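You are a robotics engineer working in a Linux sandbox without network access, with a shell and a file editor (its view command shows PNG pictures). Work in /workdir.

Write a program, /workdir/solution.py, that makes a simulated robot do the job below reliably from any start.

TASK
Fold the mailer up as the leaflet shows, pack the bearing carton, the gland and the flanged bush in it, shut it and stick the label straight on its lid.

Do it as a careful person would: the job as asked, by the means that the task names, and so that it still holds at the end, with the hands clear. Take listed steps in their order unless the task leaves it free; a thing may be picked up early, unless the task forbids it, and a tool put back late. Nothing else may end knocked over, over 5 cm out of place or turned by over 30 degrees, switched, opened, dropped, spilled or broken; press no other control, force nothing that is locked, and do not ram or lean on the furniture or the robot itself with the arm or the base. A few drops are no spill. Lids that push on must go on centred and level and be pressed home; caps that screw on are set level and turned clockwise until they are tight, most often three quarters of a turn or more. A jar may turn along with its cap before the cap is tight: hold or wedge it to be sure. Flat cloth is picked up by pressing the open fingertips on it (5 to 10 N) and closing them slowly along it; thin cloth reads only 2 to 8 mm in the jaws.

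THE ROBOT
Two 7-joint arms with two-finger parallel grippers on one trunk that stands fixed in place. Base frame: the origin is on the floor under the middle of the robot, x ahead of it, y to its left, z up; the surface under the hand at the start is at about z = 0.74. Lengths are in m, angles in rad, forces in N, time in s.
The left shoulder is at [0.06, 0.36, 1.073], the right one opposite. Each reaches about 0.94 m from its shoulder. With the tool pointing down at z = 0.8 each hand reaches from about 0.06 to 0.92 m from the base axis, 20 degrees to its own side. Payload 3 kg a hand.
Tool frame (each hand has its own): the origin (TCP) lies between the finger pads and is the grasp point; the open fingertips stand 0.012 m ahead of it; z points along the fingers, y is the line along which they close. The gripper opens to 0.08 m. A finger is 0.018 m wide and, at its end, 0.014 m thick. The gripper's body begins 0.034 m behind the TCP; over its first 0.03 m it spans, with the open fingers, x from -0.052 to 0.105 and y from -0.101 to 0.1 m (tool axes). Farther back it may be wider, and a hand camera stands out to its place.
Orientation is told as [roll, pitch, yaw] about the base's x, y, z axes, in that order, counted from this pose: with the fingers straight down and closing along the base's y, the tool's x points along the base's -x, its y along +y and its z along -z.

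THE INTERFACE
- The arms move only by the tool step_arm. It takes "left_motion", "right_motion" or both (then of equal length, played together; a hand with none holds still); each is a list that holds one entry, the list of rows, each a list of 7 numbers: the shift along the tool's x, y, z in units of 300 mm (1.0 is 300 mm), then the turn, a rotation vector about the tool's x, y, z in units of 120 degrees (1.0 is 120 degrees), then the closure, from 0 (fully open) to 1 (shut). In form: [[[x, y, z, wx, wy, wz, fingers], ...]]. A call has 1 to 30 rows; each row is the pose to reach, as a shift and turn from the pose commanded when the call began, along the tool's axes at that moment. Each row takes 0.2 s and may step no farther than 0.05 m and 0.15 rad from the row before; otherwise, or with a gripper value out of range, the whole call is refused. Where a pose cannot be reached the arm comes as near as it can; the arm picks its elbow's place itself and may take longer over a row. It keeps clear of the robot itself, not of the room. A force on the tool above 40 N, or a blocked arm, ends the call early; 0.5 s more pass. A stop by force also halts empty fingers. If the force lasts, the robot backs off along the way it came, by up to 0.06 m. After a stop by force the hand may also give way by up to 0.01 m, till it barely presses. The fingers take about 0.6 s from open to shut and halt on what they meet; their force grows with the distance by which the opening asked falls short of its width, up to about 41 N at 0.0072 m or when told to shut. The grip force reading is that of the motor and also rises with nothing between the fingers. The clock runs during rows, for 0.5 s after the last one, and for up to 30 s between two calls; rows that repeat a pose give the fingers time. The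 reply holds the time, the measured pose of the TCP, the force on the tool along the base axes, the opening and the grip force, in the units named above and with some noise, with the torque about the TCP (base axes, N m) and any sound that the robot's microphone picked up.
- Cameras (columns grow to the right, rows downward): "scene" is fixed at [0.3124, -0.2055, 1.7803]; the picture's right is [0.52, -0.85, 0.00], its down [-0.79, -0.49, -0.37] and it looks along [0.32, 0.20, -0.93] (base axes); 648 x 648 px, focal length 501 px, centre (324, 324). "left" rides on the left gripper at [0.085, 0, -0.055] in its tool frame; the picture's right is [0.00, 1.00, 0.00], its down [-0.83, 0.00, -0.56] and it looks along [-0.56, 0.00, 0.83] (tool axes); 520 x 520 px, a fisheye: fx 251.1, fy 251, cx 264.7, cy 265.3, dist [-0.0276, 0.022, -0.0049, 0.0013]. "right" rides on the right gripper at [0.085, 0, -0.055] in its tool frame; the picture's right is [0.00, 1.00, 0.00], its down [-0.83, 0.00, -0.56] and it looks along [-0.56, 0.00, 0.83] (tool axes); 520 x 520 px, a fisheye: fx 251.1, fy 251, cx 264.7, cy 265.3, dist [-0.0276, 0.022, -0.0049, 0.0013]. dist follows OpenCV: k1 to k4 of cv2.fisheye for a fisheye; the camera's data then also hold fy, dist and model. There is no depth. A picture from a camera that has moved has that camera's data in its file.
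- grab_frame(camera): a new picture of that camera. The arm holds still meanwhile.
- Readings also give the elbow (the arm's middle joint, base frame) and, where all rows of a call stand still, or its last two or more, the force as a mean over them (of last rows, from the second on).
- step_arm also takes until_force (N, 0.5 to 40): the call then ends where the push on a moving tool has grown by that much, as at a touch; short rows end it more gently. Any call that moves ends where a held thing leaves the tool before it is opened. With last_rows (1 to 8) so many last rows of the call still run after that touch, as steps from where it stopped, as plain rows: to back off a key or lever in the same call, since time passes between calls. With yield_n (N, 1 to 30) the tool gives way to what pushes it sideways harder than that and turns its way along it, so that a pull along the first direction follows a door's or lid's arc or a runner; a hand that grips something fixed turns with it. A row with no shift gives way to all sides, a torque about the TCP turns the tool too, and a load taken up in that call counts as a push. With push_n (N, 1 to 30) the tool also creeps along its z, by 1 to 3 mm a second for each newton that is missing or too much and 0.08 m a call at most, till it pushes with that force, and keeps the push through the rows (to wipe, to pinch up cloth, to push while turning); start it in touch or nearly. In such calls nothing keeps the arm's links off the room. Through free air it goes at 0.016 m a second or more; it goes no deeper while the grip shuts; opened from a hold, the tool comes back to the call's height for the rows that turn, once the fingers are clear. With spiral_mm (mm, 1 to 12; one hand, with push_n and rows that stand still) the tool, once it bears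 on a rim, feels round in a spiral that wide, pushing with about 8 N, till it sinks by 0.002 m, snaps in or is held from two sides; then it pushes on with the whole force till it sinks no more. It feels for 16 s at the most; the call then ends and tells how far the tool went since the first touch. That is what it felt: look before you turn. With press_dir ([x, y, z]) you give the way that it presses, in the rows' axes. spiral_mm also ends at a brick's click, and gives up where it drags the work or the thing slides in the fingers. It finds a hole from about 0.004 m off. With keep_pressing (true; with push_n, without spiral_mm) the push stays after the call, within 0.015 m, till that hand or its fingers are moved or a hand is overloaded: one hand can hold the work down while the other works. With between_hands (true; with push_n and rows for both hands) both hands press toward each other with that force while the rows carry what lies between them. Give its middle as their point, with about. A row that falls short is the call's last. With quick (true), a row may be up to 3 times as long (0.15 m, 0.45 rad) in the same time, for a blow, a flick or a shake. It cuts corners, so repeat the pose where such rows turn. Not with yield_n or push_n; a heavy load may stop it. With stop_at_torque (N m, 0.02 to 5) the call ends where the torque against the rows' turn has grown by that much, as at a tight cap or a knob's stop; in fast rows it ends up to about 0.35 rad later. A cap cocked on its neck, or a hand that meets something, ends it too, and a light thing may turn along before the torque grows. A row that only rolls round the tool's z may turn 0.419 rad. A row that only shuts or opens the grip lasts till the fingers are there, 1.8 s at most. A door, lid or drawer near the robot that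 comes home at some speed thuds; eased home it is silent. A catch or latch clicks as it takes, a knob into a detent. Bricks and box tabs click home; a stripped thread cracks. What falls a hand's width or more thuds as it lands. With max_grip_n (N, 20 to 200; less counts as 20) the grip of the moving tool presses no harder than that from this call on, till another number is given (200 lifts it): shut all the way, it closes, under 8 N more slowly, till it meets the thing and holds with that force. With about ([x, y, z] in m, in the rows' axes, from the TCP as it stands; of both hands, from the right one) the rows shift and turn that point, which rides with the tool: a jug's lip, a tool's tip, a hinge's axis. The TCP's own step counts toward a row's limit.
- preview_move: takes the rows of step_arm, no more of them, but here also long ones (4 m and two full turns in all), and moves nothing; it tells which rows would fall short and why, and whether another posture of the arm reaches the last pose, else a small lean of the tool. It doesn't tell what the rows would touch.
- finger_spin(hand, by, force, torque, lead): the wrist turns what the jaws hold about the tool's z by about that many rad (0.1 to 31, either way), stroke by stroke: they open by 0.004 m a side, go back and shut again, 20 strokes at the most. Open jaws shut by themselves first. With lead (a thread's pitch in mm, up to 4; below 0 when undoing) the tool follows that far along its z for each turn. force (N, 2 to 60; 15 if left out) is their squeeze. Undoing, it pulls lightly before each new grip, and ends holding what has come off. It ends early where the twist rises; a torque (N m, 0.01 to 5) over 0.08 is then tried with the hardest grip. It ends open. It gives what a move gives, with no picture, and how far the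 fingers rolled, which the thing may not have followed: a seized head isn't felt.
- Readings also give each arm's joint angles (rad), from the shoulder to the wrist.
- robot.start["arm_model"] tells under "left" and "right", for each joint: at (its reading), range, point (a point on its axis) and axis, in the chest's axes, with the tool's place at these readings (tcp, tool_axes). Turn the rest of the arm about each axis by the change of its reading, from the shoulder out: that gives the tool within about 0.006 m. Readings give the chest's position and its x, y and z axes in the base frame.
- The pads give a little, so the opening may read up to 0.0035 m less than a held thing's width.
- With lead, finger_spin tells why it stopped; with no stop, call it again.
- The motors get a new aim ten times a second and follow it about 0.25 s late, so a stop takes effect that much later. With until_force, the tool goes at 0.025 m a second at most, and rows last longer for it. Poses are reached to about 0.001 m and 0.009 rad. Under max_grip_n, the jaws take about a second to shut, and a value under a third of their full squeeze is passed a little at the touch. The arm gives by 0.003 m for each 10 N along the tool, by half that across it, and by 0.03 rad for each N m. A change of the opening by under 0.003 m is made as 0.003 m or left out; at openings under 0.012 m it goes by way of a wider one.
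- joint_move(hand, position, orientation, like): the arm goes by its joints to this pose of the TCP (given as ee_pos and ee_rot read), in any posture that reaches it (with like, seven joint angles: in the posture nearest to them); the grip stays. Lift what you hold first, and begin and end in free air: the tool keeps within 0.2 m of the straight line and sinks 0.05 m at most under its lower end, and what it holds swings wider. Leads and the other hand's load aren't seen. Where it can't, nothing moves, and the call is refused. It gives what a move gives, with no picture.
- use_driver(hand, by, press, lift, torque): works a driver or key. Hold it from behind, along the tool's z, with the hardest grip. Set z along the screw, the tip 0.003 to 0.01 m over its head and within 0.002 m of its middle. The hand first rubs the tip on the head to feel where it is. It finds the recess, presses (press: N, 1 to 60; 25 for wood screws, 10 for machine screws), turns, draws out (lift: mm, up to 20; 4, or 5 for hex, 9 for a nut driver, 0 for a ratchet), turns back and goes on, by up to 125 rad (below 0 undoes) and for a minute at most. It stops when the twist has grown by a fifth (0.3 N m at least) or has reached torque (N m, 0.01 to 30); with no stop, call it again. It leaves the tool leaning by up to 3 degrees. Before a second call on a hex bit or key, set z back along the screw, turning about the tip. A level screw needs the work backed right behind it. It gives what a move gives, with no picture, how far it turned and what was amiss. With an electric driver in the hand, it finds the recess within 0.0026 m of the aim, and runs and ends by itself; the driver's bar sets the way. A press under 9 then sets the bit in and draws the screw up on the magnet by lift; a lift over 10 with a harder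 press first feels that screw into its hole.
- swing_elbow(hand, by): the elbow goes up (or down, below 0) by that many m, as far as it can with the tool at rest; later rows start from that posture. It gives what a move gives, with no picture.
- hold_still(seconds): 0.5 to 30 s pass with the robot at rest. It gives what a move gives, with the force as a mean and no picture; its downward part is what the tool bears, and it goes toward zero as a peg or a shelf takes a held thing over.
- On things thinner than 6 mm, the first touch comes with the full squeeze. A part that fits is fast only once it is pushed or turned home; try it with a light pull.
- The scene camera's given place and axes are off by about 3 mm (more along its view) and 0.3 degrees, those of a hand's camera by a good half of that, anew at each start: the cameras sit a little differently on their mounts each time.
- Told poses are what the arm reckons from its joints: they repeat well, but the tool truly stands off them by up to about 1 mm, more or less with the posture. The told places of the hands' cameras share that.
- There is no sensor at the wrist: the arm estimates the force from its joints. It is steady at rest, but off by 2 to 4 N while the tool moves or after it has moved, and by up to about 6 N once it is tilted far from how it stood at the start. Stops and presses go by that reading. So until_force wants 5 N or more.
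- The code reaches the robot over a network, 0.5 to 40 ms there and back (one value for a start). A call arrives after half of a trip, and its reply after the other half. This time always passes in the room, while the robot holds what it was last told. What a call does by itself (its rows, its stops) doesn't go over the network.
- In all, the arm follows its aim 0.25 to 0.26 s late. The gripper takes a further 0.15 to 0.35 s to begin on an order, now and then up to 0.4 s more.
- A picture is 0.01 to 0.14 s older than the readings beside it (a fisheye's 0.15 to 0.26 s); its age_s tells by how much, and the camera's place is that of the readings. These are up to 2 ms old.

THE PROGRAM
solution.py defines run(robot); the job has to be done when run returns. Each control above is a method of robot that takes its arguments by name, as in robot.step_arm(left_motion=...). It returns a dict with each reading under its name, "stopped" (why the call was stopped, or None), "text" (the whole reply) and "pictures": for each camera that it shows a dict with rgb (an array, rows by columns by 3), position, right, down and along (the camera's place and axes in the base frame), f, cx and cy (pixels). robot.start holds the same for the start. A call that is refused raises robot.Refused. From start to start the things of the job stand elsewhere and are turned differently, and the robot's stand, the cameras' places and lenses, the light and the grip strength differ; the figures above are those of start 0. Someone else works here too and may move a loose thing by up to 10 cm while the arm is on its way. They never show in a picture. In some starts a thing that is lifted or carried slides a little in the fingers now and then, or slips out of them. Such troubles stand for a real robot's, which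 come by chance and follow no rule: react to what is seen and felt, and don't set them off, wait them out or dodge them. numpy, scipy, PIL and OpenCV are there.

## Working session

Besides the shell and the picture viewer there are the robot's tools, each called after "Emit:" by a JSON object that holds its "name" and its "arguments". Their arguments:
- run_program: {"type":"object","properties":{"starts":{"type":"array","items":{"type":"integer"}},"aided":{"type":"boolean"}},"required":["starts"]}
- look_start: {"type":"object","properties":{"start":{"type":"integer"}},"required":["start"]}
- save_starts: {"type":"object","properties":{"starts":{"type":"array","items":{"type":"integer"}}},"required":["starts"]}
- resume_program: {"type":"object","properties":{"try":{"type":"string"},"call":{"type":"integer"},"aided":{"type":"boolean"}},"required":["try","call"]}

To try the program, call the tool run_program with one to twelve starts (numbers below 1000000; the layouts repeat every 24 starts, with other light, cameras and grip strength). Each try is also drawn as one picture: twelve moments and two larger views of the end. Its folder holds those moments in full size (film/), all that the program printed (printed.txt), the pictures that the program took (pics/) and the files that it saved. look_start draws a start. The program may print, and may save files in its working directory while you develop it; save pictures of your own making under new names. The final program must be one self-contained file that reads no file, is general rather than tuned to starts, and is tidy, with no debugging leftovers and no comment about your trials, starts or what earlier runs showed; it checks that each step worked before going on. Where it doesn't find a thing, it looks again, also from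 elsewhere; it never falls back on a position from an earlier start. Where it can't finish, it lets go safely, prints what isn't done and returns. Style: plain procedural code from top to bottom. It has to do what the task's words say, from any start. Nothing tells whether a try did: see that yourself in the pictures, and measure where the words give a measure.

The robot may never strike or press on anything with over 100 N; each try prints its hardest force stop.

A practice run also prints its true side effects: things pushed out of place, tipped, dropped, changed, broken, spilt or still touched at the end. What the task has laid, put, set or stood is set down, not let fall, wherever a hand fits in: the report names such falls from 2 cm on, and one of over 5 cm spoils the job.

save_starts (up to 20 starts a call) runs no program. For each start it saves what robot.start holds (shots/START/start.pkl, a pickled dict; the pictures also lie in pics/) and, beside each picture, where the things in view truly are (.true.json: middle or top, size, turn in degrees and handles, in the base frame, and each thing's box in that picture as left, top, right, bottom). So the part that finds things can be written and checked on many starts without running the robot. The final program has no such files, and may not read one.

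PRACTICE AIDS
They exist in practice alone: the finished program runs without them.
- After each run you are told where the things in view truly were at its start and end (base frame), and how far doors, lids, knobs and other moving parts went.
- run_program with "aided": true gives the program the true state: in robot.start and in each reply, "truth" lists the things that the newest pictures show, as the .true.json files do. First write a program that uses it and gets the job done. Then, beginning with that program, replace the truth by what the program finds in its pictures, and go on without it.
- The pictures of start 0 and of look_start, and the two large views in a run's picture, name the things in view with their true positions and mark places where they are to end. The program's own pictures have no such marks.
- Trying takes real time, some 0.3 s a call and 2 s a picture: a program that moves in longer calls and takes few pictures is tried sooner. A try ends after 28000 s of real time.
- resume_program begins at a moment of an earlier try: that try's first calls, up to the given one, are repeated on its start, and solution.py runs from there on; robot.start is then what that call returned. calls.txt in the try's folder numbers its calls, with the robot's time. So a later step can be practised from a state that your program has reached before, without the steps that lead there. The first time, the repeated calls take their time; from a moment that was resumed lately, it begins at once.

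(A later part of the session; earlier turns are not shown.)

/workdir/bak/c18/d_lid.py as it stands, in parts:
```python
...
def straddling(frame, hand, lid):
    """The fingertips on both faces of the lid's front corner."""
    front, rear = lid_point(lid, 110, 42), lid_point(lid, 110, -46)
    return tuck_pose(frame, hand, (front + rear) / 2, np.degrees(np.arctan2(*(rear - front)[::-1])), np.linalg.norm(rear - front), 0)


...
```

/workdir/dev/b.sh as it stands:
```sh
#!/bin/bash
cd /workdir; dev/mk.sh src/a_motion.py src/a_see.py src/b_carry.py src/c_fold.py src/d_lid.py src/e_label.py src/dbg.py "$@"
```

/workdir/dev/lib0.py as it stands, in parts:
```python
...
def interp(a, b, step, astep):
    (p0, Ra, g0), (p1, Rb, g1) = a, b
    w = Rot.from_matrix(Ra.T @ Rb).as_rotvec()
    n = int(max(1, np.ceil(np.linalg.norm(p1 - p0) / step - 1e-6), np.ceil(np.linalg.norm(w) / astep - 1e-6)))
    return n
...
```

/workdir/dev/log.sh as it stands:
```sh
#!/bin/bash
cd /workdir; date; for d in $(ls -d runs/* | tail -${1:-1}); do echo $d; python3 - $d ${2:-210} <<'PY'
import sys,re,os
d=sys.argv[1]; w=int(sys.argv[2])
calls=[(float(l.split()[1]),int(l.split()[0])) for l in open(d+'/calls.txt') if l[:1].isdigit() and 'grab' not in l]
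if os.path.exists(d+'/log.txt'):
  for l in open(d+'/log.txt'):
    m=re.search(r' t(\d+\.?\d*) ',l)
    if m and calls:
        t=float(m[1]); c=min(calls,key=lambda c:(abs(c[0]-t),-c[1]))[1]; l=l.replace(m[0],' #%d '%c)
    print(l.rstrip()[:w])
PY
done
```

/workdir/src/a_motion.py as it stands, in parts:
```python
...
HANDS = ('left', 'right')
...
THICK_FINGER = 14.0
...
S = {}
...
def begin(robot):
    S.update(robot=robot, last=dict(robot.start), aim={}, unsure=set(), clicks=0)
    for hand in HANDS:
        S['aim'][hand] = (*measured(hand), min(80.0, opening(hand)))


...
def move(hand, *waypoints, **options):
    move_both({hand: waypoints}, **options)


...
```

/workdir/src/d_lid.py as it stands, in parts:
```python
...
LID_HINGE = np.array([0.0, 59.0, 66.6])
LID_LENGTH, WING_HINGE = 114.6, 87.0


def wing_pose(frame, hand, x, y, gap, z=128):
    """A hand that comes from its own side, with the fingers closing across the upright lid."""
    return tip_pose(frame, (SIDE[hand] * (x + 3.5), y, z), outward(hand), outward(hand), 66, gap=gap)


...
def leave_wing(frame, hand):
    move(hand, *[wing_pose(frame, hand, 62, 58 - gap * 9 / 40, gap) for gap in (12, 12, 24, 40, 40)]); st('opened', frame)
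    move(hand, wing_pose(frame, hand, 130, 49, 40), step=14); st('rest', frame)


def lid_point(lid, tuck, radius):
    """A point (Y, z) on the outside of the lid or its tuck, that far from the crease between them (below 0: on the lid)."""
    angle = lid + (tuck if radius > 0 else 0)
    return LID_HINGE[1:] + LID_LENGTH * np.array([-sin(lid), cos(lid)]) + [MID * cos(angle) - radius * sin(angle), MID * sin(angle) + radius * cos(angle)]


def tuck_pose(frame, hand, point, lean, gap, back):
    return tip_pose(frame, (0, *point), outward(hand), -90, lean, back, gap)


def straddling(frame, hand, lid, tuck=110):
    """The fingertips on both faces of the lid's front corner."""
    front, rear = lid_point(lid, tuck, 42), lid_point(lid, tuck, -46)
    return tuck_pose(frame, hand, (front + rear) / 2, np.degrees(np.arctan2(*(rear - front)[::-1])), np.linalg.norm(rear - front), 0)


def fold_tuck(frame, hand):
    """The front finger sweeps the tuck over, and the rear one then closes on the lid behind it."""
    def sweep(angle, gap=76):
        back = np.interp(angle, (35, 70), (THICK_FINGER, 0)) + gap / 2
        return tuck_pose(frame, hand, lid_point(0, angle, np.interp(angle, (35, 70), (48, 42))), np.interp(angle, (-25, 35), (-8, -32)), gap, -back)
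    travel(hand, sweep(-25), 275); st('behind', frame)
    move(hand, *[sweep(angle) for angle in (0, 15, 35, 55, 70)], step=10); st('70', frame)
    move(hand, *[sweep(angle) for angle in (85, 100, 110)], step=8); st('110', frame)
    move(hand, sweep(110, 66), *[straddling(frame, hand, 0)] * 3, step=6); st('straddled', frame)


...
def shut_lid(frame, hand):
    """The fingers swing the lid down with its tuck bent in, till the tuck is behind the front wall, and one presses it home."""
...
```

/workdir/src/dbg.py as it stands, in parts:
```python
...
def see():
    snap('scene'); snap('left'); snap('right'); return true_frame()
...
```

```bash
cd /workdir && cp bak/c18/d_lid.py src/d_lid.py && python3 - <<'EOF'
import sys; sys.path.insert(0,'dev'); from ed import *
sub('d_lid','''LID_LENGTH, WING_HINGE = 114.6, 87.0
''','''LID_LENGTH, WING_HINGE = 114.6, 87.0
TUCK_BEND = 116.0   # the tuck's edge passes the front wall from 108 on
''')
sub('d_lid','lid_point(lid, 110, 42), lid_point(lid, 110, -46)','lid_point(lid, TUCK_BEND, 42), lid_point(lid, TUCK_BEND, -46)')
sub('d_lid','for angle in (85, 100, 110)]','for angle in (85, 100, TUCK_BEND)]')
sub('d_lid','sweep(110, 66)','sweep(TUCK_BEND, 63)')
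EOF
cat > src/t4.py <<'EOF'
SHOW=('lid','tuck','fw','bw','llw','rlw')
_st=st
def st(t,F,hands=HANDS):
    see(); _st(t,F,hands)
def run(robot):
    begin(robot); frame=S['frame']=(0.462,0.2184,-90.6); hand='left'
    move('right', *[wing_pose(frame, 'right', 62, 58 - gap * 9 / 40, gap) for gap in (32, 24, 16, 8, 0, 0)], max_grip_n=200)
    def sweep(angle, gap=76):
        back = np.interp(angle, (35, 70), (THICK_FINGER, 0)) + gap / 2
        return tuck_pose(frame, hand, lid_point(0, angle, np.interp(angle, (35, 70), (48, 42))), np.interp(angle, (-25, 35), (-8, -32)), gap, -back)
    move(hand, sweep(110,66), sweep(110), sweep(100), sweep(85), sweep(70), step=8); st('70',frame)
    move(hand, *[sweep(angle) for angle in (85, 100, TUCK_BEND)], step=8); st('110', frame)
    move(hand, sweep(TUCK_BEND, 63), *[straddling(frame, hand, 0)] * 3, step=6); st('straddled', frame)
    leave_wing(frame,'right')
    shut_lid(frame,hand)
EOF
dev/b.sh src/t4.py
```

```text
(no output)
```

Emit:
{"name": "resume_program", "arguments": {"try": "160_start249", "call": 349, "aided": true}}

```text
start 249: the program ran to its end; ended at 656 s after 73 calls; force stops 0; side effects: none; picture: runs/165_start249/film.png
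truly, at the start (base frame, m): mailer middle [0.34, -0.046, 0.741], turned -76.0 degrees; bearing carton middle [0.287, 0.299, 0.748], turned -15.0 degrees; mailer inside top [0.344, -0.045, 0.743], turned -76.0 degrees; gland middle [0.597, 0.372, 0.748], turned -167.0 degrees; flanged bush middle [0.483, 0.295, 0.749], turned 106.0 degrees; label middle [0.374, -0.368, 0.815], turned -79.0 degrees; mailer back wall middle [0.429, -0.023, 0.741], turned to -0.0 degrees (shut 90.0, open 0.0); mailer right back ear middle [0.457, -0.141, 0.741], turned to 0.0 degrees (shut 90.0, open 0.0); mailer right lid wing middle [0.544, -0.109, 0.741], turned to 0.0 degrees (shut 90.0, open 0.0); mailer lid middle [0.516, -0.001, 0.741], turned to -0.0 degrees (shut 90.0, open 0.0); mailer right outer wall middle [0.372, -0.173, 0.741], turned to -0.0 degrees (shut 90.0, open 0.0); mailer tuck flap middle [0.6, 0.02, 0.741], turned to -0.0 degrees (shut 90.0, open 0.0); mailer right wall top middle [0.381, -0.208, 0.741], turned to 0.0 degrees (shut 90.0, open 0.0); mailer left lid wing middle [0.489, 0.107, 0.741], turned to 0.0 degrees (shut 90.0, open 0.0); mailer left back ear middle [0.398, 0.094, 0.741], turned to 0.0 degrees (shut 90.0, open 0.0); mailer right inner wall middle [0.39, -0.242, 0.741], turned to 0.0 degrees (shut 90.0, open 0.0)
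truly, at the end (base frame, m): mailer middle [0.459, 0.22, 0.741], turned -92.0 degrees; label middle [0.374, -0.368, 0.815], turned -79.0 degrees; mailer right wall top middle [0.456, 0.124, 0.807], turned to 89.2 degrees (shut 90.0, open 0.0); mailer lid middle [0.459, 0.22, 0.804], turned to 91.2 degrees (shut 90.0, open 0.0); mailer right outer wall middle [0.456, 0.121, 0.774], turned to 89.6 degrees (shut 90.0, open 0.0); mailer right inner wall middle [0.456, 0.128, 0.775], turned to 90.2 degrees (shut 90.0, open 0.0); mailer front wall middle [0.4, 0.221, 0.774], turned to 89.2 degrees (shut 90.0, open 0.0); mailer tuck flap middle [0.403, 0.221, 0.773], turned to 88.4 degrees (shut 90.0, open 0.0); mailer left wall top middle [0.462, 0.315, 0.807], turned to 90.2 degrees (shut 90.0, open 0.0); mailer left lid wing middle [0.462, 0.306, 0.78], turned to 91.3 degrees (shut 90.0, open 0.0); mailer left front ear middle [0.428, 0.316, 0.773], turned to 89.5 degrees (shut 90.0, open 0.0); mailer left inner wall middle [0.461, 0.311, 0.774], turned to 89.2 degrees (shut 90.0, open 0.0); mailer back wall middle [0.517, 0.218, 0.774], turned to 91.1 degrees (shut 90.0, open 0.0); mailer left outer wall middle [0.462, 0.318, 0.774], turned to 89.6 degrees (shut 90.0, open 0.0); leaflet middle [0.807, -0.084, 0.873], turned -85.0 degrees
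truly, parts that move: mailer back wall turns from 90 (shut) to 0 (open) degrees: -0 at the start, -0 to 91.2 on the way, 91.1 at the end; mailer right back ear turns from 90 (shut) to 0 (open) degrees: 0 at the start, 0 to 0 on the way, 0 at the end; mailer right lid wing turns from 90 (shut) to 0 (open) degrees: 0 at the start, 0 to 172 on the way, 103.2 at the end; mailer lid turns from 90 (shut) to 0 (open) degrees: -0 at the start, -0.1 to 91.2 on the way, 91.2 at the end; mailer right outer wall turns from 90 (shut) to 0 (open) degrees: -0 at the start, -0 to 89.6 on the way, 89.6 at the end; mailer tuck flap turns from 90 (shut) to 0 (open) degrees: -0 at the start, -0 to 116.7 on the way, 88.4 at the end; mailer right wall top turns from 90 (shut) to 0 (open) degrees: 0 at the start, 0 to 89.2 on the way, 89.2 at the end; mailer left lid wing turns from 90 (shut) to 0 (open) degrees: 0 at the start, 0 to 91.4 on the way, 91.3 at the end
```

```bash
cd /workdir && dev/log.sh 1 200
```

```text
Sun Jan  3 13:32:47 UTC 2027
runs/165_start249
70 #355 L(-0.1 58.2 186.0) F(-1 2 4) g75.6 R(76.4 57.9 133.0) F(-2 -3 -1) g4.8 M(-4.1 3.8 -2.4) bw=90 fw=90 llw=91 rlw=172 tuck=73
110 #361 L(0.1 59.2 153.1) F(-2 1 4) g75.8 R(76.4 57.9 133.0) F(-3 -3 -1) g4.8 M(-4.1 3.9 -2.4) bw=90 fw=90 llw=91 rlw=172 tuck=115
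straddled #367 L(-0.5 48.3 157.9) F(-2 5 -0) g50.4 R(75.7 56.2 133.1) F(-3 -6 -1) g4.8 M(-4.4 1.5 -2.1) bw=90 fw=90 llw=91 rlw=172 tuck=117
opened #373 L(-0.4 47.2 158.5) F(-2 2 1) g49.9 R(76.7 49.4 132.3) F(-2 -1 -1) g40.1 M(-3.4 1.3 -1.0) bw=90 fw=90 llw=91 rlw=130 tuck=116
rest #379 L(-0.4 47.1 158.5) F(-2 2 2) g50.2 R(144.0 48.6 132.6) F(-3 -2 -1) g40.1 M(-3.4 1.3 -1.0) bw=90 fw=90 llw=91 rlw=117 tuck=116
lid 32 #385 L(0.5 0.1 138.7) F(-0 2 4) g49.9 R(144.0 48.7 132.5) F(-3 -3 -2) g40.1 M(-2.1 1.7 -0.3) bw=91 fw=90 llw=91 lid=31 rlw=114 tuck=116
lid 50 #391 L(0.0 -19.9 116.3) F(-2 -1 4) g49.9 R(144.2 48.8 132.6) F(-3 -3 -3) g40.1 M(-2.8 2.7 0.2) bw=91 fw=90 llw=91 lid=50 rlw=103 tuck=114
lid 64 #397 L(-0.1 -30.3 96.0) F(-1 -0 4) g49.9 R(144.1 48.8 132.6) F(-3 -2 -2) g40.1 M(-3.0 3.4 0.2) bw=91 fw=90 llw=91 lid=64 rlw=103 tuck=112
open #403 L(0.4 -34.5 95.5) F(-0 1 1) g53.5 R(144.2 48.9 132.5) F(-3 -2 -1) g40.1 M(-2.3 3.3 0.2) bw=91 fw=90 llw=91 lid=72 rlw=103 tuck=102
lid 90 #409 L(0.0 -49.9 79.1) F(-2 1 3) g79.7 R(144.2 48.8 132.5) F(-2 -2 -1) g40.1 M(-1.2 -3.2 -1.0) bw=91 fw=89 llw=91 lid=90 tuck=90
pressed #415 L(0.2 -49.5 77.4) F(-3 -0 6) g79.4 R(144.1 48.8 132.6) F(-3 -2 -1) g40.1 M(-1.2 -3.2 -1.0) bw=91 fw=89 llw=91 lid=91 tuck=88
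off #421 L(0.0 -50.3 158.5) F(-1 1 -0) g79.7 R(144.1 48.9 132.5) F(-2 -3 -1) g40.1 M(-1.2 -3.2 -1.0) bw=91 fw=89 llw=91 lid=91 tuck=88
```

```bash
cd /workdir && sed -i 's/^TUCK_BEND = 116.0 .*/TUCK_BEND = 116.0   # far enough for its edge to pass well behind the front wall/' src/d_lid.py && python3 dev/strip.py && diff solution.py bak/c18/solution_v2.py; cp solution.py bak/c18/solution_v3.py
```

```text
undefined set()
unused set()
semicolons []
1606 lines; longest 163
1380d1379
< TUCK_BEND = 116.0   # far enough for its edge to pass well behind the front wall
1418c1417
<     front, rear = lid_point(lid, TUCK_BEND, 42), lid_point(lid, TUCK_BEND, -46)
---
>     front, rear = lid_point(lid, 110, 42), lid_point(lid, 110, -46)
1429,1430c1428,1429
<     move(hand, *[sweep(angle) for angle in (85, 100, TUCK_BEND)], step=8)
<     move(hand, sweep(TUCK_BEND, 63), *[straddling(frame, hand, 0)] * 3, step=6)
---
>     move(hand, *[sweep(angle) for angle in (85, 100, 110)], step=8)
>     move(hand, sweep(110, 66), *[straddling(frame, hand, 0)] * 3, step=6)
```

Emit:
{"name": "run_program", "arguments": {"starts": [273,250,251,252,253,254,255,256,257,259,260,261]}}

```text
start 273: the program ran to its end; ended at 703 s after 404 calls; force stops 1, the hardest at 40 N; side effects: none; picture: runs/166_start273/film.png
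truly, at the start (base frame, m): mailer middle [0.34, -0.046, 0.741], turned -76.0 degrees; bearing carton middle [0.287, 0.299, 0.748], turned -15.0 degrees; mailer inside top [0.344, -0.045, 0.743], turned -76.0 degrees; gland middle [0.597, 0.372, 0.748], turned -167.0 degrees; flanged bush middle [0.483, 0.295, 0.749], turned 106.0 degrees; label middle [0.374, -0.368, 0.815], turned -79.0 degrees; leaflet middle [0.807, -0.084, 0.873], turned -85.0 degrees; mailer right lid wing middle [0.544, -0.109, 0.741], turned to 0.0 degrees (shut 90.0, open 0.0); mailer tuck flap middle [0.6, 0.02, 0.741], turned to -0.0 degrees (shut 90.0, open 0.0); mailer lid middle [0.516, -0.001, 0.741], turned to -0.0 degrees (shut 90.0, open 0.0); mailer right back ear middle [0.457, -0.141, 0.741], turned to 0.0 degrees (shut 90.0, open 0.0); mailer back wall middle [0.429, -0.023, 0.741], turned to -0.0 degrees (shut 90.0, open 0.0); mailer right outer wall middle [0.372, -0.173, 0.741], turned to -0.0 degrees (shut 90.0, open 0.0); mailer right wall top middle [0.381, -0.208, 0.741], turned to 0.0 degrees (shut 90.0, open 0.0); mailer left lid wing middle [0.489, 0.106, 0.741], turned to 0.0 degrees (shut 90.0, open 0.0); mailer right inner wall middle [0.39, -0.242, 0.741], turned to 0.0 degrees (shut 90.0, open 0.0)
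truly, at the end (base frame, m): mailer middle [0.459, 0.222, 0.741], turned -92.0 degrees; label middle [0.46, 0.218, 0.806], turned -92.0 degrees; mailer left wall top middle [0.463, 0.317, 0.806], turned to 90.5 degrees (shut 90.0, open 0.0); label feeder middle [0.416, -0.36, 0.777], turned -79.0 degrees; mailer left outer wall middle [0.463, 0.32, 0.774], turned to 89.6 degrees (shut 90.0, open 0.0); mailer left lid wing middle [0.463, 0.309, 0.78], turned to 89.6 degrees (shut 90.0, open 0.0); mailer left inner wall middle [0.462, 0.313, 0.774], turned to 88.9 degrees (shut 90.0, open 0.0); mailer lid middle [0.46, 0.222, 0.804], turned to 91.5 degrees (shut 90.0, open 0.0); mailer back wall middle [0.518, 0.22, 0.774], turned to 90.8 degrees (shut 90.0, open 0.0); mailer tuck flap middle [0.403, 0.224, 0.773], turned to 88.1 degrees (shut 90.0, open 0.0); mailer front wall middle [0.4, 0.224, 0.774], turned to 89.3 degrees (shut 90.0, open 0.0); mailer right wall top middle [0.456, 0.127, 0.807], turned to 89.1 degrees (shut 90.0, open 0.0); mailer right inner wall middle [0.457, 0.13, 0.775], turned to 90.3 degrees (shut 90.0, open 0.0); mailer right outer wall middle [0.456, 0.123, 0.774], turned to 89.6 degrees (shut 90.0, open 0.0)
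truly, parts that move: mailer right lid wing turns from 90 (shut) to 0 (open) degrees: 0 at the start, 0 to 172 on the way, 103.2 at the end; mailer tuck flap turns from 90 (shut) to 0 (open) degrees: -0 at the start, -1.3 to 114 on the way, 88.1 at the end; mailer lid turns from 90 (shut) to 0 (open) degrees: -0 at the start, -2.3 to 91.5 on the way, 91.5 at the end; mailer right back ear turns from 90 (shut) to 0 (open) degrees: 0 at the start, 0 to 172 on the way, 89.5 at the end; mailer back wall turns from 90 (shut) to 0 (open) degrees: -0 at the start, -0 to 91.2 on the way, 90.8 at the end; mailer right outer wall turns from 90 (shut) to 0 (open) degrees: -0 at the start, -0 to 90.4 on the way, 89.6 at the end; mailer right wall top turns from 90 (shut) to 0 (open) degrees: 0 at the start, 0 to 99.2 on the way, 89.1 at the end; mailer left lid wing turns from 90 (shut) to 0 (open) degrees: 0 at the start, 0 to 172 on the way, 89.6 at the end
The mailer is folded, packed, shut and labelled.

start 250: the program ran to its end; ended at 749 s after 415 calls; force stops 0; side effects: none; picture: runs/166_start250/film.png
truly, at the start (base frame, m): mailer middle [0.598, 0.052, 0.741], turned 69.0 degrees; bearing carton middle [0.684, 0.399, 0.748], turned 124.0 degrees; mailer inside top [0.595, 0.053, 0.743], turned 69.0 degrees; gland middle [0.498, 0.497, 0.748], turned 115.0 degrees; flanged bush middle [0.555, 0.431, 0.749], turned 17.0 degrees; label middle [0.514, -0.318, 0.815], turned -64.0 degrees; mailer left back ear middle [0.471, -0.03, 0.741], turned to 0.0 degrees (shut 90.0, open 0.0); mailer left outer wall middle [0.552, -0.071, 0.741], turned to -0.0 degrees (shut 90.0, open 0.0); mailer left wall top middle [0.54, -0.104, 0.741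], turned to 0.0 degrees (shut 90.0, open 0.0); mailer left inner wall middle [0.527, -0.137, 0.741], turned to 0.0 degrees (shut 90.0, open 0.0); mailer left lid wing middle [0.389, 0.012, 0.741], turned to 0.0 degrees (shut 90.0, open 0.0); mailer back wall middle [0.512, 0.084, 0.741], turned to -0.0 degrees (shut 90.0, open 0.0); mailer left front ear middle [0.64, -0.094, 0.741], turned to -0.0 degrees (shut 90.0, open 0.0); mailer lid middle [0.428, 0.116, 0.741], turned to -0.0 degrees (shut 90.0, open 0.0); label feeder middle [0.552, -0.299, 0.777], turned -64.0 degrees; mailer front wall middle [0.684, 0.02, 0.741], turned to 0.0 degrees (shut 90.0, open 0.0)
truly, at the end (base frame, m): mailer middle [0.519, 0.159, 0.741], turned -91.0 degrees; label middle [0.519, 0.156, 0.806], turned -92.0 degrees; mailer left wall top middle [0.52, 0.254, 0.807], turned to 88.5 degrees (shut 90.0, open 0.0); label feeder middle [0.552, -0.299, 0.777], turned -64.0 degrees; mailer left outer wall middle [0.52, 0.257, 0.774], turned to 89.6 degrees (shut 90.0, open 0.0); mailer left lid wing middle [0.521, 0.246, 0.78], turned to 90.5 degrees (shut 90.0, open 0.0); mailer lid middle [0.519, 0.159, 0.804], turned to 91.5 degrees (shut 90.0, open 0.0); mailer front wall middle [0.459, 0.16, 0.774], turned to 89.3 degrees (shut 90.0, open 0.0); mailer tuck flap middle [0.462, 0.159, 0.773], turned to 88.1 degrees (shut 90.0, open 0.0); mailer back wall middle [0.577, 0.158, 0.774], turned to 90.8 degrees (shut 90.0, open 0.0); mailer right wall top middle [0.518, 0.064, 0.807], turned to 88.3 degrees (shut 90.0, open 0.0); mailer right inner wall middle [0.518, 0.068, 0.775], turned to 91.1 degrees (shut 90.0, open 0.0); mailer right outer wall middle [0.518, 0.06, 0.774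], turned to 89.6 degrees (shut 90.0, open 0.0)
truly, parts that move: mailer left back ear turns from 90 (shut) to 0 (open) degrees: 0 at the start, 0 to 172 on the way, 89.5 at the end; mailer left outer wall turns from 90 (shut) to 0 (open) degrees: -0 at the start, -0 to 90.4 on the way, 89.6 at the end; mailer left wall top turns from 90 (shut) to 0 (open) degrees: 0 at the start, 0 to 97.9 on the way, 88.5 at the end; mailer left inner wall turns from 90 (shut) to 0 (open) degrees: 0 at the start, 0 to 110.4 on the way, 90.9 at the end; mailer left lid wing turns from 90 (shut) to 0 (open) degrees: 0 at the start, 0 to 172 on the way, 90.5 at the end; mailer back wall turns from 90 (shut) to 0 (open) degrees: -0 at the start, -0 to 91.6 on the way, 90.8 at the end; mailer left front ear turns from 90 (shut) to 0 (open) degrees: -0 at the start, -1 to 168 on the way, 89.5 at the end; mailer lid turns from 90 (shut) to 0 (open) degrees: -0 at the start, -2.3 to 91.5 on the way, 91.5 at the end
The mailer is folded, packed, shut and labelled.

start 251: the program ran to its end; ended at 706 s after 378 calls; force stops 0; side effects: none; picture: runs/166_start251/film.png
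truly, at the start (base frame, m): mailer middle [0.63, 0.079, 0.741], turned -158.0 degrees; bearing carton middle [0.641, 0.389, 0.748], turned 103.0 degrees; mailer inside top [0.631, 0.076, 0.743], turned -158.0 degrees; gland middle [0.74, 0.455, 0.748], turned -9.0 degrees; flanged bush middle [0.471, 0.231, 0.749], turned -69.0 degrees; label middle [0.754, -0.337, 0.815], turned -115.0 degrees; mailer right back ear middle [0.551, -0.049, 0.741], turned to 0.0 degrees (shut 90.0, open 0.0); mailer right inner wall middle [0.442, 0.004, 0.741], turned to 0.0 degrees (shut 90.0, open 0.0); mailer right wall top middle [0.475, 0.017, 0.741], turned to 0.0 degrees (shut 90.0, open 0.0); mailer right outer wall middle [0.508, 0.031, 0.741], turned to -0.0 degrees (shut 90.0, open 0.0); mailer right lid wing middle [0.594, -0.131, 0.741], turned to 0.0 degrees (shut 90.0, open 0.0); mailer right front ear middle [0.484, 0.118, 0.741], turned to -0.0 degrees (shut 90.0, open 0.0); mailer back wall middle [0.664, -0.006, 0.741], turned to -0.0 degrees (shut 90.0, open 0.0); mailer lid middle [0.697, -0.089, 0.741], turned to -0.0 degrees (shut 90.0, open 0.0); mailer front wall middle [0.596, 0.164, 0.741], turned to 0.0 degrees (shut 90.0, open 0.0); mailer tuck flap middle [0.729, -0.169, 0.741], turned to -0.0 degrees (shut 90.0, open 0.0)
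truly, at the end (base frame, m): label middle [0.517, 0.086, 0.806], turned -91.0 degrees; mailer left wall top middle [0.517, 0.185, 0.807], turned to 88.9 degrees (shut 90.0, open 0.0); mailer left outer wall middle [0.517, 0.188, 0.774], turned to 89.6 degrees (shut 90.0, open 0.0); mailer left inner wall middle [0.517, 0.181, 0.775], turned to 90.5 degrees (shut 90.0, open 0.0); mailer left lid wing middle [0.518, 0.176, 0.78], turned to 90.3 degrees (shut 90.0, open 0.0); label feeder middle [0.793, -0.355, 0.777], turned -115.0 degrees; mailer lid middle [0.516, 0.09, 0.804], turned to 91.5 degrees (shut 90.0, open 0.0); mailer front wall middle [0.456, 0.091, 0.774], turned to 89.3 degrees (shut 90.0, open 0.0); mailer tuck flap middle [0.459, 0.091, 0.773], turned to 88.1 degrees (shut 90.0, open 0.0); mailer back wall middle [0.574, 0.089, 0.774], turned to 90.8 degrees (shut 90.0, open 0.0)
truly, parts that move: mailer right back ear turns from 90 (shut) to 0 (open) degrees: 0 at the start, 0 to 172 on the way, 89.5 at the end; mailer right inner wall turns from 90 (shut) to 0 (open) degrees: 0 at the start, 0 to 112.1 on the way, 91.4 at the end; mailer right wall top turns from 90 (shut) to 0 (open) degrees: 0 at the start, 0 to 98.8 on the way, 88 at the end; mailer right outer wall turns from 90 (shut) to 0 (open) degrees: -0 at the start, -0 to 90.4 on the way, 89.6 at the end; mailer right lid wing turns from 90 (shut) to 0 (open) degrees: 0 at the start, 0 to 172 on the way, 103.2 at the end; mailer right front ear turns from 90 (shut) to 0 (open) degrees: -0 at the start, -12.6 to 170.4 on the way, 89.5 at the end; mailer back wall turns from 90 (shut) to 0 (open) degrees: -0 at the start, -0.1 to 91.2 on the way, 90.8 at the end; mailer lid turns from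 90 (shut) to 0 (open) degrees: -0 at the start, -2 to 91.5 on the way, 91.5 at the end
The mailer is folded, packed, shut and labelled.

start 252: the program ran to its end; ended at 834 s after 477 calls; force stops 0; side effects: none; picture: runs/166_start252/film.png
truly, at the start (base frame, m): mailer middle [0.598, -0.088, 0.741], turned 118.0 degrees; bearing carton middle [0.499, 0.232, 0.748], turned -119.0 degrees; mailer inside top [0.595, -0.09, 0.743], turned 118.0 degrees; gland middle [0.769, 0.194, 0.748], turned 0.0 degrees; flanged bush middle [0.595, 0.238, 0.749], turned 178.0 degrees; label middle [0.578, -0.388, 0.815], turned -89.0 degrees; mailer left wall top middle [0.677, -0.235, 0.741], turned to 0.0 degrees (shut 90.0, open 0.0); mailer left back ear middle [0.576, -0.238, 0.741], turned to 0.0 degrees (shut 90.0, open 0.0); mailer left outer wall middle [0.66, -0.204, 0.741], turned to -0.0 degrees (shut 90.0, open 0.0); label feeder middle [0.621, -0.387, 0.777], turned -89.0 degrees; mailer left inner wall middle [0.694, -0.266, 0.741], turned to 0.0 degrees (shut 90.0, open 0.0); mailer left lid wing middle [0.491, -0.272, 0.741], turned to 0.0 degrees (shut 90.0, open 0.0); mailer left front ear middle [0.735, -0.152, 0.741], turned to -0.0 degrees (shut 90.0, open 0.0); mailer back wall middle [0.518, -0.132, 0.741], turned to -0.0 degrees (shut 90.0, open 0.0); mailer lid middle [0.439, -0.174, 0.741], turned to -0.0 degrees (shut 90.0, open 0.0); mailer front wall middle [0.679, -0.045, 0.741], turned to 0.0 degrees (shut 90.0, open 0.0)
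truly, at the end (base frame, m): label middle [0.516, 0.09, 0.806], turned -90.0 degrees; label feeder middle [0.621, -0.387, 0.777], turned -89.0 degrees; mailer left wall top middle [0.517, 0.188, 0.807], turned to 89.5 degrees (shut 90.0, open 0.0); mailer left outer wall middle [0.517, 0.192, 0.774], turned to 89.6 degrees (shut 90.0, open 0.0); mailer left lid wing middle [0.518, 0.18, 0.78], turned to 89.8 degrees (shut 90.0, open 0.0); mailer left inner wall middle [0.517, 0.184, 0.775], turned to 89.9 degrees (shut 90.0, open 0.0); mailer lid middle [0.518, 0.093, 0.804], turned to 91.5 degrees (shut 90.0, open 0.0); mailer front wall middle [0.458, 0.092, 0.774], turned to 89.4 degrees (shut 90.0, open 0.0); mailer tuck flap middle [0.461, 0.093, 0.773], turned to 88.1 degrees (shut 90.0, open 0.0); mailer back wall middle [0.576, 0.093, 0.774], turned to 90.8 degrees (shut 90.0, open 0.0)
truly, parts that move: mailer left wall top turns from 90 (shut) to 0 (open) degrees: 0 at the start, 0 to 98.3 on the way, 89.5 at the end; mailer left back ear turns from 90 (shut) to 0 (open) degrees: 0 at the start, 0 to 172 on the way, 89.5 at the end; mailer left outer wall turns from 90 (shut) to 0 (open) degrees: -0 at the start, -0 to 90.4 on the way, 89.6 at the end; mailer left inner wall turns from 90 (shut) to 0 (open) degrees: 0 at the start, 0 to 108.4 on the way, 89.9 at the end; mailer left lid wing turns from 90 (shut) to 0 (open) degrees: 0 at the start, 0 to 172 on the way, 89.8 at the end; mailer left front ear turns from 90 (shut) to 0 (open) degrees: -0 at the start, -2.2 to 169.4 on the way, 89.5 at the end; mailer back wall turns from 90 (shut) to 0 (open) degrees: -0 at the start, -0 to 91.2 on the way, 90.8 at the end; mailer lid turns from 90 (shut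) to 0 (open) degrees: -0 at the start, -2.2 to 91.5 on the way, 91.5 at the end
The mailer is folded, packed, shut and labelled.

start 253: the program ran to its end; ended at 755 s after 428 calls; force stops 0; side effects: none; picture: runs/166_start253/film.png
truly, at the start (base frame, m): mailer middle [0.656, -0.03, 0.741], turned 103.0 degrees; bearing carton middle [0.675, 0.232, 0.748], turned -10.0 degrees; mailer inside top [0.652, -0.031, 0.743], turned 103.0 degrees; gland middle [0.362, 0.15, 0.748], turned -108.0 degrees; flanged bush middle [0.527, 0.195, 0.749], turned 92.0 degrees; label middle [0.59, -0.396, 0.815], turned -125.0 degrees; mailer left lid wing middle [0.503, -0.179, 0.741], turned to 0.0 degrees (shut 90.0, open 0.0); mailer left back ear middle [0.595, -0.168, 0.741], turned to 0.0 degrees (shut 90.0, open 0.0); mailer lid middle [0.479, -0.071, 0.741], turned to -0.0 degrees (shut 90.0, open 0.0); mailer tuck flap middle [0.395, -0.09, 0.741], turned to -0.0 degrees (shut 90.0, open 0.0); mailer back wall middle [0.566, -0.051, 0.741], turned to -0.0 degrees (shut 90.0, open 0.0); label feeder middle [0.625, -0.421, 0.777], turned -125.0 degrees; mailer left wall top middle [0.693, -0.193, 0.741], turned to 0.0 degrees (shut 90.0, open 0.0); mailer left outer wall middle [0.685, -0.158, 0.741], turned to -0.0 degrees (shut 90.0, open 0.0); mailer left inner wall middle [0.701, -0.227, 0.741], turned to 0.0 degrees (shut 90.0, open 0.0); mailer right lid wing middle [0.453, 0.037, 0.741], turned to 0.0 degrees (shut 90.0, open 0.0)
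truly, at the end (base frame, m): label middle [0.485, 0.093, 0.806], turned -89.0 degrees; label feeder middle [0.625, -0.421, 0.777], turned -125.0 degrees; mailer left wall top middle [0.484, 0.19, 0.807], turned to 88.8 degrees (shut 90.0, open 0.0); mailer left outer wall middle [0.483, 0.194, 0.774], turned to 89.6 degrees (shut 90.0, open 0.0); mailer left inner wall middle [0.484, 0.186, 0.775], turned to 90.6 degrees (shut 90.0, open 0.0); mailer left lid wing middle [0.485, 0.182, 0.78], turned to 90.5 degrees (shut 90.0, open 0.0); mailer lid middle [0.486, 0.095, 0.804], turned to 91.5 degrees (shut 90.0, open 0.0); mailer back wall middle [0.544, 0.096, 0.774], turned to 90.8 degrees (shut 90.0, open 0.0); mailer front wall middle [0.426, 0.094, 0.774], turned to 89.4 degrees (shut 90.0, open 0.0); mailer tuck flap middle [0.429, 0.094, 0.773], turned to 88.1 degrees (shut 90.0, open 0.0)
truly, parts that move: mailer left lid wing turns from 90 (shut) to 0 (open) degrees: 0 at the start, 0 to 172 on the way, 90.5 at the end; mailer left back ear turns from 90 (shut) to 0 (open) degrees: 0 at the start, 0 to 172 on the way, 89.5 at the end; mailer lid turns from 90 (shut) to 0 (open) degrees: -0 at the start, -2.6 to 91.5 on the way, 91.5 at the end; mailer tuck flap turns from 90 (shut) to 0 (open) degrees: -0 at the start, -0 to 114.9 on the way, 88.1 at the end; mailer back wall turns from 90 (shut) to 0 (open) degrees: -0 at the start, -0.1 to 91.2 on the way, 90.8 at the end; mailer left wall top turns from 90 (shut) to 0 (open) degrees: 0 at the start, 0 to 99.2 on the way, 88.8 at the end; mailer left outer wall turns from 90 (shut) to 0 (open) degrees: -0 at the start, -0 to 90.4 on the way, 89.6 at the end; mailer left inner wall turns from 90 (shut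) to 0 (open) degrees: 0 at the start, 0 to 110.1 on the way, 90.6 at the end
The mailer is folded, packed, shut and labelled.

start 254: the program ran to its end; ended at 716 s after 401 calls; force stops 1, the hardest at 40 N; side effects: none; picture: runs/166_start254/film.png
truly, at the start (base frame, m): mailer middle [0.391, -0.04, 0.741], turned -118.0 degrees; bearing carton middle [0.552, 0.185, 0.748], turned -77.0 degrees; mailer inside top [0.395, -0.041, 0.743], turned -118.0 degrees; gland middle [0.311, 0.123, 0.748], turned 106.0 degrees; flanged bush middle [0.355, 0.292, 0.749], turned -26.0 degrees; label middle [0.611, -0.402, 0.815], turned -122.0 degrees; mailer tuck flap middle [0.628, -0.164, 0.741], turned to -0.0 degrees (shut 90.0, open 0.0); mailer lid middle [0.552, -0.124, 0.741], turned to -0.0 degrees (shut 90.0, open 0.0); mailer right lid wing middle [0.5, -0.223, 0.741], turned to 0.0 degrees (shut 90.0, open 0.0); label feeder middle [0.648, -0.425, 0.777], turned -122.0 degrees; mailer left inner wall middle [0.485, 0.139, 0.741], turned to 0.0 degrees (shut 90.0, open 0.0); mailer left lid wing middle [0.604, -0.026, 0.741], turned to 0.0 degrees (shut 90.0, open 0.0); mailer back wall middle [0.472, -0.082, 0.741], turned to -0.0 degrees (shut 90.0, open 0.0); mailer left wall top middle [0.469, 0.108, 0.741], turned to 0.0 degrees (shut 90.0, open 0.0); mailer right back ear middle [0.414, -0.189, 0.741], turned to 0.0 degrees (shut 90.0, open 0.0); leaflet middle [0.864, 0.021, 0.873], turned -85.0 degrees
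truly, at the end (base frame, m): mailer middle [0.461, 0.097, 0.741], turned -88.0 degrees; label middle [0.462, 0.095, 0.806], turned -87.0 degrees; label feeder middle [0.648, -0.425, 0.777], turned -122.0 degrees; mailer left wall top middle [0.459, 0.192, 0.807], turned to 89.2 degrees (shut 90.0, open 0.0); mailer left outer wall middle [0.458, 0.195, 0.774], turned to 89.6 degrees (shut 90.0, open 0.0); mailer left inner wall middle [0.459, 0.188, 0.775], turned to 90.2 degrees (shut 90.0, open 0.0); mailer left lid wing middle [0.46, 0.184, 0.78], turned to 90.7 degrees (shut 90.0, open 0.0); mailer lid middle [0.462, 0.097, 0.804], turned to 91.5 degrees (shut 90.0, open 0.0); mailer back wall middle [0.52, 0.099, 0.774], turned to 90.8 degrees (shut 90.0, open 0.0); mailer tuck flap middle [0.405, 0.095, 0.773], turned to 88.1 degrees (shut 90.0, open 0.0); mailer front wall middle [0.402, 0.095, 0.774], turned to 89.3 degrees (shut 90.0, open 0.0)
truly, parts that move: mailer tuck flap turns from 90 (shut) to 0 (open) degrees: -0 at the start, -0 to 116 on the way, 88.1 at the end; mailer lid turns from 90 (shut) to 0 (open) degrees: -0 at the start, -2.4 to 91.5 on the way, 91.5 at the end; mailer right lid wing turns from 90 (shut) to 0 (open) degrees: 0 at the start, 0 to 172 on the way, 103.2 at the end; mailer left inner wall turns from 90 (shut) to 0 (open) degrees: 0 at the start, 0 to 110 on the way, 90.2 at the end; mailer left lid wing turns from 90 (shut) to 0 (open) degrees: 0 at the start, 0 to 172 on the way, 90.7 at the end; mailer back wall turns from 90 (shut) to 0 (open) degrees: -0 at the start, -0 to 91.2 on the way, 90.8 at the end; mailer left wall top turns from 90 (shut) to 0 (open) degrees: 0 at the start, 0 to 99.2 on the way, 89.2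 at the end; mailer right back ear turns from 90 (shut) to 0 (open) degrees: 0 at the start, 0 to 172 on the way, 89.5 at the end
The mailer is folded, packed, shut and labelled.

start 255: the program ran to its end; ended at 702 s after 397 calls; force stops 0; side effects: none; picture: runs/166_start255/film.png
truly, at the start (base frame, m): mailer middle [0.616, -0.158, 0.741], turned -120.0 degrees; bearing carton middle [0.627, 0.274, 0.748], turned -152.0 degrees; mailer inside top [0.619, -0.16, 0.743], turned -120.0 degrees; gland middle [0.492, 0.073, 0.748], turned -59.0 degrees; flanged bush middle [0.495, 0.246, 0.749], turned -118.0 degrees; label middle [0.556, -0.551, 0.815], turned -108.0 degrees; mailer right outer wall middle [0.551, -0.272, 0.741], turned to -0.0 degrees (shut 90.0, open 0.0); mailer right wall top middle [0.533, -0.303, 0.741], turned to 0.0 degrees (shut 90.0, open 0.0); mailer right inner wall middle [0.515, -0.334, 0.741], turned to 0.0 degrees (shut 90.0, open 0.0); mailer right front ear middle [0.477, -0.219, 0.741], turned to -0.0 degrees (shut 90.0, open 0.0); mailer right back ear middle [0.634, -0.308, 0.741], turned to 0.0 degrees (shut 90.0, open 0.0); mailer left front ear middle [0.598, -0.008, 0.741], turned to -0.0 degrees (shut 90.0, open 0.0); mailer front wall middle [0.537, -0.113, 0.741], turned to 0.0 degrees (shut 90.0, open 0.0); mailer left inner wall middle [0.716, 0.017, 0.741], turned to 0.0 degrees (shut 90.0, open 0.0); mailer back wall middle [0.695, -0.204, 0.741], turned to -0.0 degrees (shut 90.0, open 0.0); mailer left wall top middle [0.699, -0.013, 0.741], turned to 0.0 degrees (shut 90.0, open 0.0)
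truly, at the end (base frame, m): mailer middle [0.52, 0.09, 0.741], turned -91.0 degrees; label middle [0.52, 0.088, 0.806], turned -91.0 degrees; label feeder middle [0.597, -0.564, 0.777], turned -108.0 degrees; mailer left wall top middle [0.521, 0.185, 0.807], turned to 89.3 degrees (shut 90.0, open 0.0); mailer left outer wall middle [0.521, 0.189, 0.774], turned to 89.6 degrees (shut 90.0, open 0.0); mailer left inner wall middle [0.521, 0.181, 0.775], turned to 90.0 degrees (shut 90.0, open 0.0); mailer left lid wing middle [0.522, 0.177, 0.78], turned to 91.1 degrees (shut 90.0, open 0.0); mailer lid middle [0.52, 0.09, 0.804], turned to 91.5 degrees (shut 90.0, open 0.0); mailer front wall middle [0.46, 0.091, 0.774], turned to 89.4 degrees (shut 90.0, open 0.0); mailer tuck flap middle [0.463, 0.091, 0.773], turned to 88.1 degrees (shut 90.0, open 0.0); mailer back wall middle [0.578, 0.089, 0.774], turned to 90.8 degrees (shut 90.0, open 0.0)
truly, parts that move: mailer right outer wall turns from 90 (shut) to 0 (open) degrees: -0 at the start, -0 to 90.4 on the way, 89.6 at the end; mailer right wall top turns from 90 (shut) to 0 (open) degrees: 0 at the start, 0 to 98.1 on the way, 88.6 at the end; mailer right inner wall turns from 90 (shut) to 0 (open) degrees: 0 at the start, 0 to 108.2 on the way, 90.7 at the end; mailer right front ear turns from 90 (shut) to 0 (open) degrees: -0 at the start, -12.6 to 171.1 on the way, 89.5 at the end; mailer right back ear turns from 90 (shut) to 0 (open) degrees: 0 at the start, 0 to 172 on the way, 89.5 at the end; mailer left front ear turns from 90 (shut) to 0 (open) degrees: -0 at the start, -1 to 168.2 on the way, 89.5 at the end; mailer front wall turns from 90 (shut) to 0 (open) degrees: 0 at the start, 0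 to 141.2 on the way, 89.4 at the end; mailer left inner wall turns from 90 (shut) to 0 (open) degrees: 0 at the start, 0 to 110.5 on the way, 90 at the end
The mailer is folded, packed, shut and labelled.

start 256: the program ran to its end; ended at 772 s after 428 calls; force stops 1, the hardest at 40 N; side effects: none; picture: runs/166_start256/film.png
truly, at the start (base frame, m): mailer middle [0.585, 0.023, 0.741], turned -166.0 degrees; bearing carton middle [0.529, 0.24, 0.748], turned -71.0 degrees; mailer inside top [0.586, 0.019, 0.743], turned -166.0 degrees; gland middle [0.585, 0.338, 0.748], turned 93.0 degrees; flanged bush middle [0.632, 0.193, 0.749], turned -24.0 degrees; label middle [0.664, -0.382, 0.815], turned -69.0 degrees; mailer right back ear middle [0.489, -0.094, 0.741], turned to 0.0 degrees (shut 90.0, open 0.0); mailer right lid wing middle [0.521, -0.18, 0.741], turned to 0.0 degrees (shut 90.0, open 0.0); mailer back wall middle [0.607, -0.066, 0.741], turned to -0.0 degrees (shut 90.0, open 0.0); mailer right outer wall middle [0.458, -0.009, 0.741], turned to -0.0 degrees (shut 90.0, open 0.0); mailer right wall top middle [0.423, -0.017, 0.741], turned to 0.0 degrees (shut 90.0, open 0.0); mailer lid middle [0.629, -0.153, 0.741], turned to -0.0 degrees (shut 90.0, open 0.0); mailer right inner wall middle [0.389, -0.026, 0.741], turned to 0.0 degrees (shut 90.0, open 0.0); mailer tuck flap middle [0.65, -0.237, 0.741], turned to -0.0 degrees (shut 90.0, open 0.0); mailer right front ear middle [0.445, 0.081, 0.741], turned to -0.0 degrees (shut 90.0, open 0.0); mailer left lid wing middle [0.737, -0.127, 0.741], turned to 0.0 degrees (shut 90.0, open 0.0)
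truly, at the end (base frame, m): mailer middle [0.482, 0.095, 0.741], turned -92.0 degrees; label middle [0.481, 0.094, 0.806], turned -92.0 degrees; mailer left wall top middle [0.485, 0.19, 0.807], turned to 81.6 degrees (shut 90.0, open 0.0); label feeder middle [0.704, -0.366, 0.777], turned -69.0 degrees; mailer left outer wall middle [0.486, 0.194, 0.774], turned to 89.6 degrees (shut 90.0, open 0.0); mailer left inner wall middle [0.485, 0.187, 0.776], turned to 97.7 degrees (shut 90.0, open 0.0); mailer left lid wing middle [0.486, 0.182, 0.78], turned to 90.8 degrees (shut 90.0, open 0.0); mailer lid middle [0.483, 0.095, 0.804], turned to 91.5 degrees (shut 90.0, open 0.0); mailer front wall middle [0.423, 0.097, 0.774], turned to 89.4 degrees (shut 90.0, open 0.0); mailer tuck flap middle [0.426, 0.097, 0.773], turned to 88.1 degrees (shut 90.0, open 0.0); mailer back wall middle [0.541, 0.093, 0.774], turned to 90.8 degrees (shut 90.0, open 0.0)
truly, parts that move: mailer right back ear turns from 90 (shut) to 0 (open) degrees: 0 at the start, 0 to 172 on the way, 89.5 at the end; mailer right lid wing turns from 90 (shut) to 0 (open) degrees: 0 at the start, 0 to 172 on the way, 103.1 at the end; mailer back wall turns from 90 (shut) to 0 (open) degrees: -0 at the start, -0.1 to 91.2 on the way, 90.8 at the end; mailer right outer wall turns from 90 (shut) to 0 (open) degrees: -0 at the start, -0 to 90.4 on the way, 89.6 at the end; mailer right wall top turns from 90 (shut) to 0 (open) degrees: 0 at the start, 0 to 99.1 on the way, 88.8 at the end; mailer lid turns from 90 (shut) to 0 (open) degrees: -0 at the start, -2.1 to 91.5 on the way, 91.5 at the end; mailer right inner wall turns from 90 (shut) to 0 (open) degrees: 0 at the start, 0 to 109.3 on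 the way, 90.6 at the end; mailer tuck flap turns from 90 (shut) to 0 (open) degrees: -0 at the start, -0 to 114.6 on the way, 88.1 at the end
The mailer is folded, packed, shut and labelled.

start 257: the program ran to its end; ended at 695 s after 400 calls; force stops 0; side effects: none; picture: runs/166_start257/film.png
truly, at the start (base frame, m): mailer middle [0.562, 0.043, 0.741], turned 65.0 degrees; bearing carton middle [0.637, 0.348, 0.748], turned -13.0 degrees; mailer inside top [0.558, 0.045, 0.743], turned 65.0 degrees; gland middle [0.537, 0.324, 0.748], turned 132.0 degrees; flanged bush middle [0.425, 0.409, 0.749], turned -149.0 degrees; label middle [0.55, -0.332, 0.815], turned -100.0 degrees; mailer left outer wall middle [0.506, -0.075, 0.741], turned to -0.0 degrees (shut 90.0, open 0.0); mailer left wall top middle [0.49, -0.107, 0.741], turned to 0.0 degrees (shut 90.0, open 0.0); mailer left back ear middle [0.428, -0.028, 0.741], turned to 0.0 degrees (shut 90.0, open 0.0); mailer left inner wall middle [0.475, -0.139, 0.741], turned to 0.0 degrees (shut 90.0, open 0.0); mailer left front ear middle [0.591, -0.105, 0.741], turned to -0.0 degrees (shut 90.0, open 0.0); mailer back wall middle [0.479, 0.083, 0.741], turned to -0.0 degrees (shut 90.0, open 0.0); mailer left lid wing middle [0.35, 0.021, 0.741], turned to 0.0 degrees (shut 90.0, open 0.0); mailer front wall middle [0.644, 0.004, 0.741], turned to 0.0 degrees (shut 90.0, open 0.0); mailer lid middle [0.398, 0.121, 0.741], turned to -0.0 degrees (shut 90.0, open 0.0); mailer right lid wing middle [0.445, 0.222, 0.741], turned to 0.0 degrees (shut 90.0, open 0.0)
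truly, at the end (base frame, m): label middle [0.569, -0.335, 0.815], turned -99.0 degrees; label feeder middle [0.592, -0.339, 0.777], turned -100.0 degrees; mailer left wall top middle [0.486, 0.203, 0.807], turned to 89.6 degrees (shut 90.0, open 0.0); mailer left outer wall middle [0.486, 0.207, 0.774], turned to 89.6 degrees (shut 90.0, open 0.0); mailer left lid wing middle [0.487, 0.195, 0.781], turned to 90.8 degrees (shut 90.0, open 0.0); mailer left inner wall middle [0.486, 0.199, 0.775], turned to 89.8 degrees (shut 90.0, open 0.0); mailer lid middle [0.485, 0.108, 0.805], turned to 90.5 degrees (shut 90.0, open 0.0); mailer tuck flap middle [0.428, 0.109, 0.774], turned to 89.1 degrees (shut 90.0, open 0.0); mailer front wall middle [0.425, 0.109, 0.774], turned to 89.2 degrees (shut 90.0, open 0.0); mailer back wall middle [0.543, 0.107, 0.774], turned to 91.1 degrees (shut 90.0, open 0.0)
truly, parts that move: mailer left outer wall turns from 90 (shut) to 0 (open) degrees: -0 at the start, -0 to 90.4 on the way, 89.6 at the end; mailer left wall top turns from 90 (shut) to 0 (open) degrees: 0 at the start, 0 to 98.1 on the way, 89.6 at the end; mailer left back ear turns from 90 (shut) to 0 (open) degrees: 0 at the start, 0 to 172 on the way, 89.5 at the end; mailer left inner wall turns from 90 (shut) to 0 (open) degrees: 0 at the start, 0 to 106.8 on the way, 89.8 at the end; mailer left front ear turns from 90 (shut) to 0 (open) degrees: -0 at the start, -0.9 to 169.3 on the way, 89.5 at the end; mailer back wall turns from 90 (shut) to 0 (open) degrees: -0 at the start, -0.1 to 91.2 on the way, 91.1 at the end; mailer left lid wing turns from 90 (shut) to 0 (open) degrees: 0 at the start, 0 to 172 on the way, 90.8 at the end; mailer front wall turns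 from 90 (shut) to 0 (open) degrees: 0 at the start, 0 to 141.5 on the way, 89.2 at the end
Stopped, as the label was not found. Not done: sticking the label on.

start 259: the program ran to its end; ended at 744 s after 417 calls; force stops 0; side effects: none; picture: runs/166_start259/film.png
truly, at the start (base frame, m): mailer middle [0.47, -0.128, 0.741], turned -120.0 degrees; bearing carton middle [0.584, 0.121, 0.748], turned -116.0 degrees; mailer inside top [0.474, -0.13, 0.743], turned -120.0 degrees; gland middle [0.633, 0.205, 0.748], turned -59.0 degrees; flanged bush middle [0.646, 0.306, 0.749], turned -64.0 degrees; label middle [0.406, -0.497, 0.815], turned -77.0 degrees; mailer back wall middle [0.55, -0.173, 0.741], turned to -0.0 degrees (shut 90.0, open 0.0); mailer right back ear middle [0.489, -0.278, 0.741], turned to 0.0 degrees (shut 90.0, open 0.0); mailer left inner wall middle [0.57, 0.048, 0.741], turned to 0.0 degrees (shut 90.0, open 0.0); mailer right outer wall middle [0.406, -0.242, 0.741], turned to -0.0 degrees (shut 90.0, open 0.0); mailer lid middle [0.628, -0.217, 0.741], turned to -0.0 degrees (shut 90.0, open 0.0); mailer right lid wing middle [0.574, -0.314, 0.741], turned to 0.0 degrees (shut 90.0, open 0.0); mailer right wall top middle [0.388, -0.273, 0.741], turned to 0.0 degrees (shut 90.0, open 0.0); mailer left wall top middle [0.552, 0.017, 0.741], turned to 0.0 degrees (shut 90.0, open 0.0); mailer right inner wall middle [0.371, -0.304, 0.741], turned to 0.0 degrees (shut 90.0, open 0.0); mailer left back ear middle [0.608, -0.067, 0.741], turned to 0.0 degrees (shut 90.0, open 0.0)
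truly, at the end (base frame, m): label middle [0.486, 0.089, 0.806], turned -90.0 degrees; label feeder middle [0.448, -0.488, 0.777], turned -77.0 degrees; mailer left wall top middle [0.486, 0.186, 0.807], turned to 89.0 degrees (shut 90.0, open 0.0); mailer left outer wall middle [0.486, 0.189, 0.774], turned to 89.6 degrees (shut 90.0, open 0.0); mailer left inner wall middle [0.486, 0.182, 0.775], turned to 90.4 degrees (shut 90.0, open 0.0); mailer left lid wing middle [0.487, 0.177, 0.78], turned to 91.1 degrees (shut 90.0, open 0.0); mailer lid middle [0.487, 0.091, 0.804], turned to 91.5 degrees (shut 90.0, open 0.0); mailer front wall middle [0.427, 0.091, 0.774], turned to 89.4 degrees (shut 90.0, open 0.0); mailer tuck flap middle [0.43, 0.091, 0.773], turned to 88.1 degrees (shut 90.0, open 0.0); mailer back wall middle [0.545, 0.091, 0.774], turned to 90.8 degrees (shut 90.0, open 0.0)
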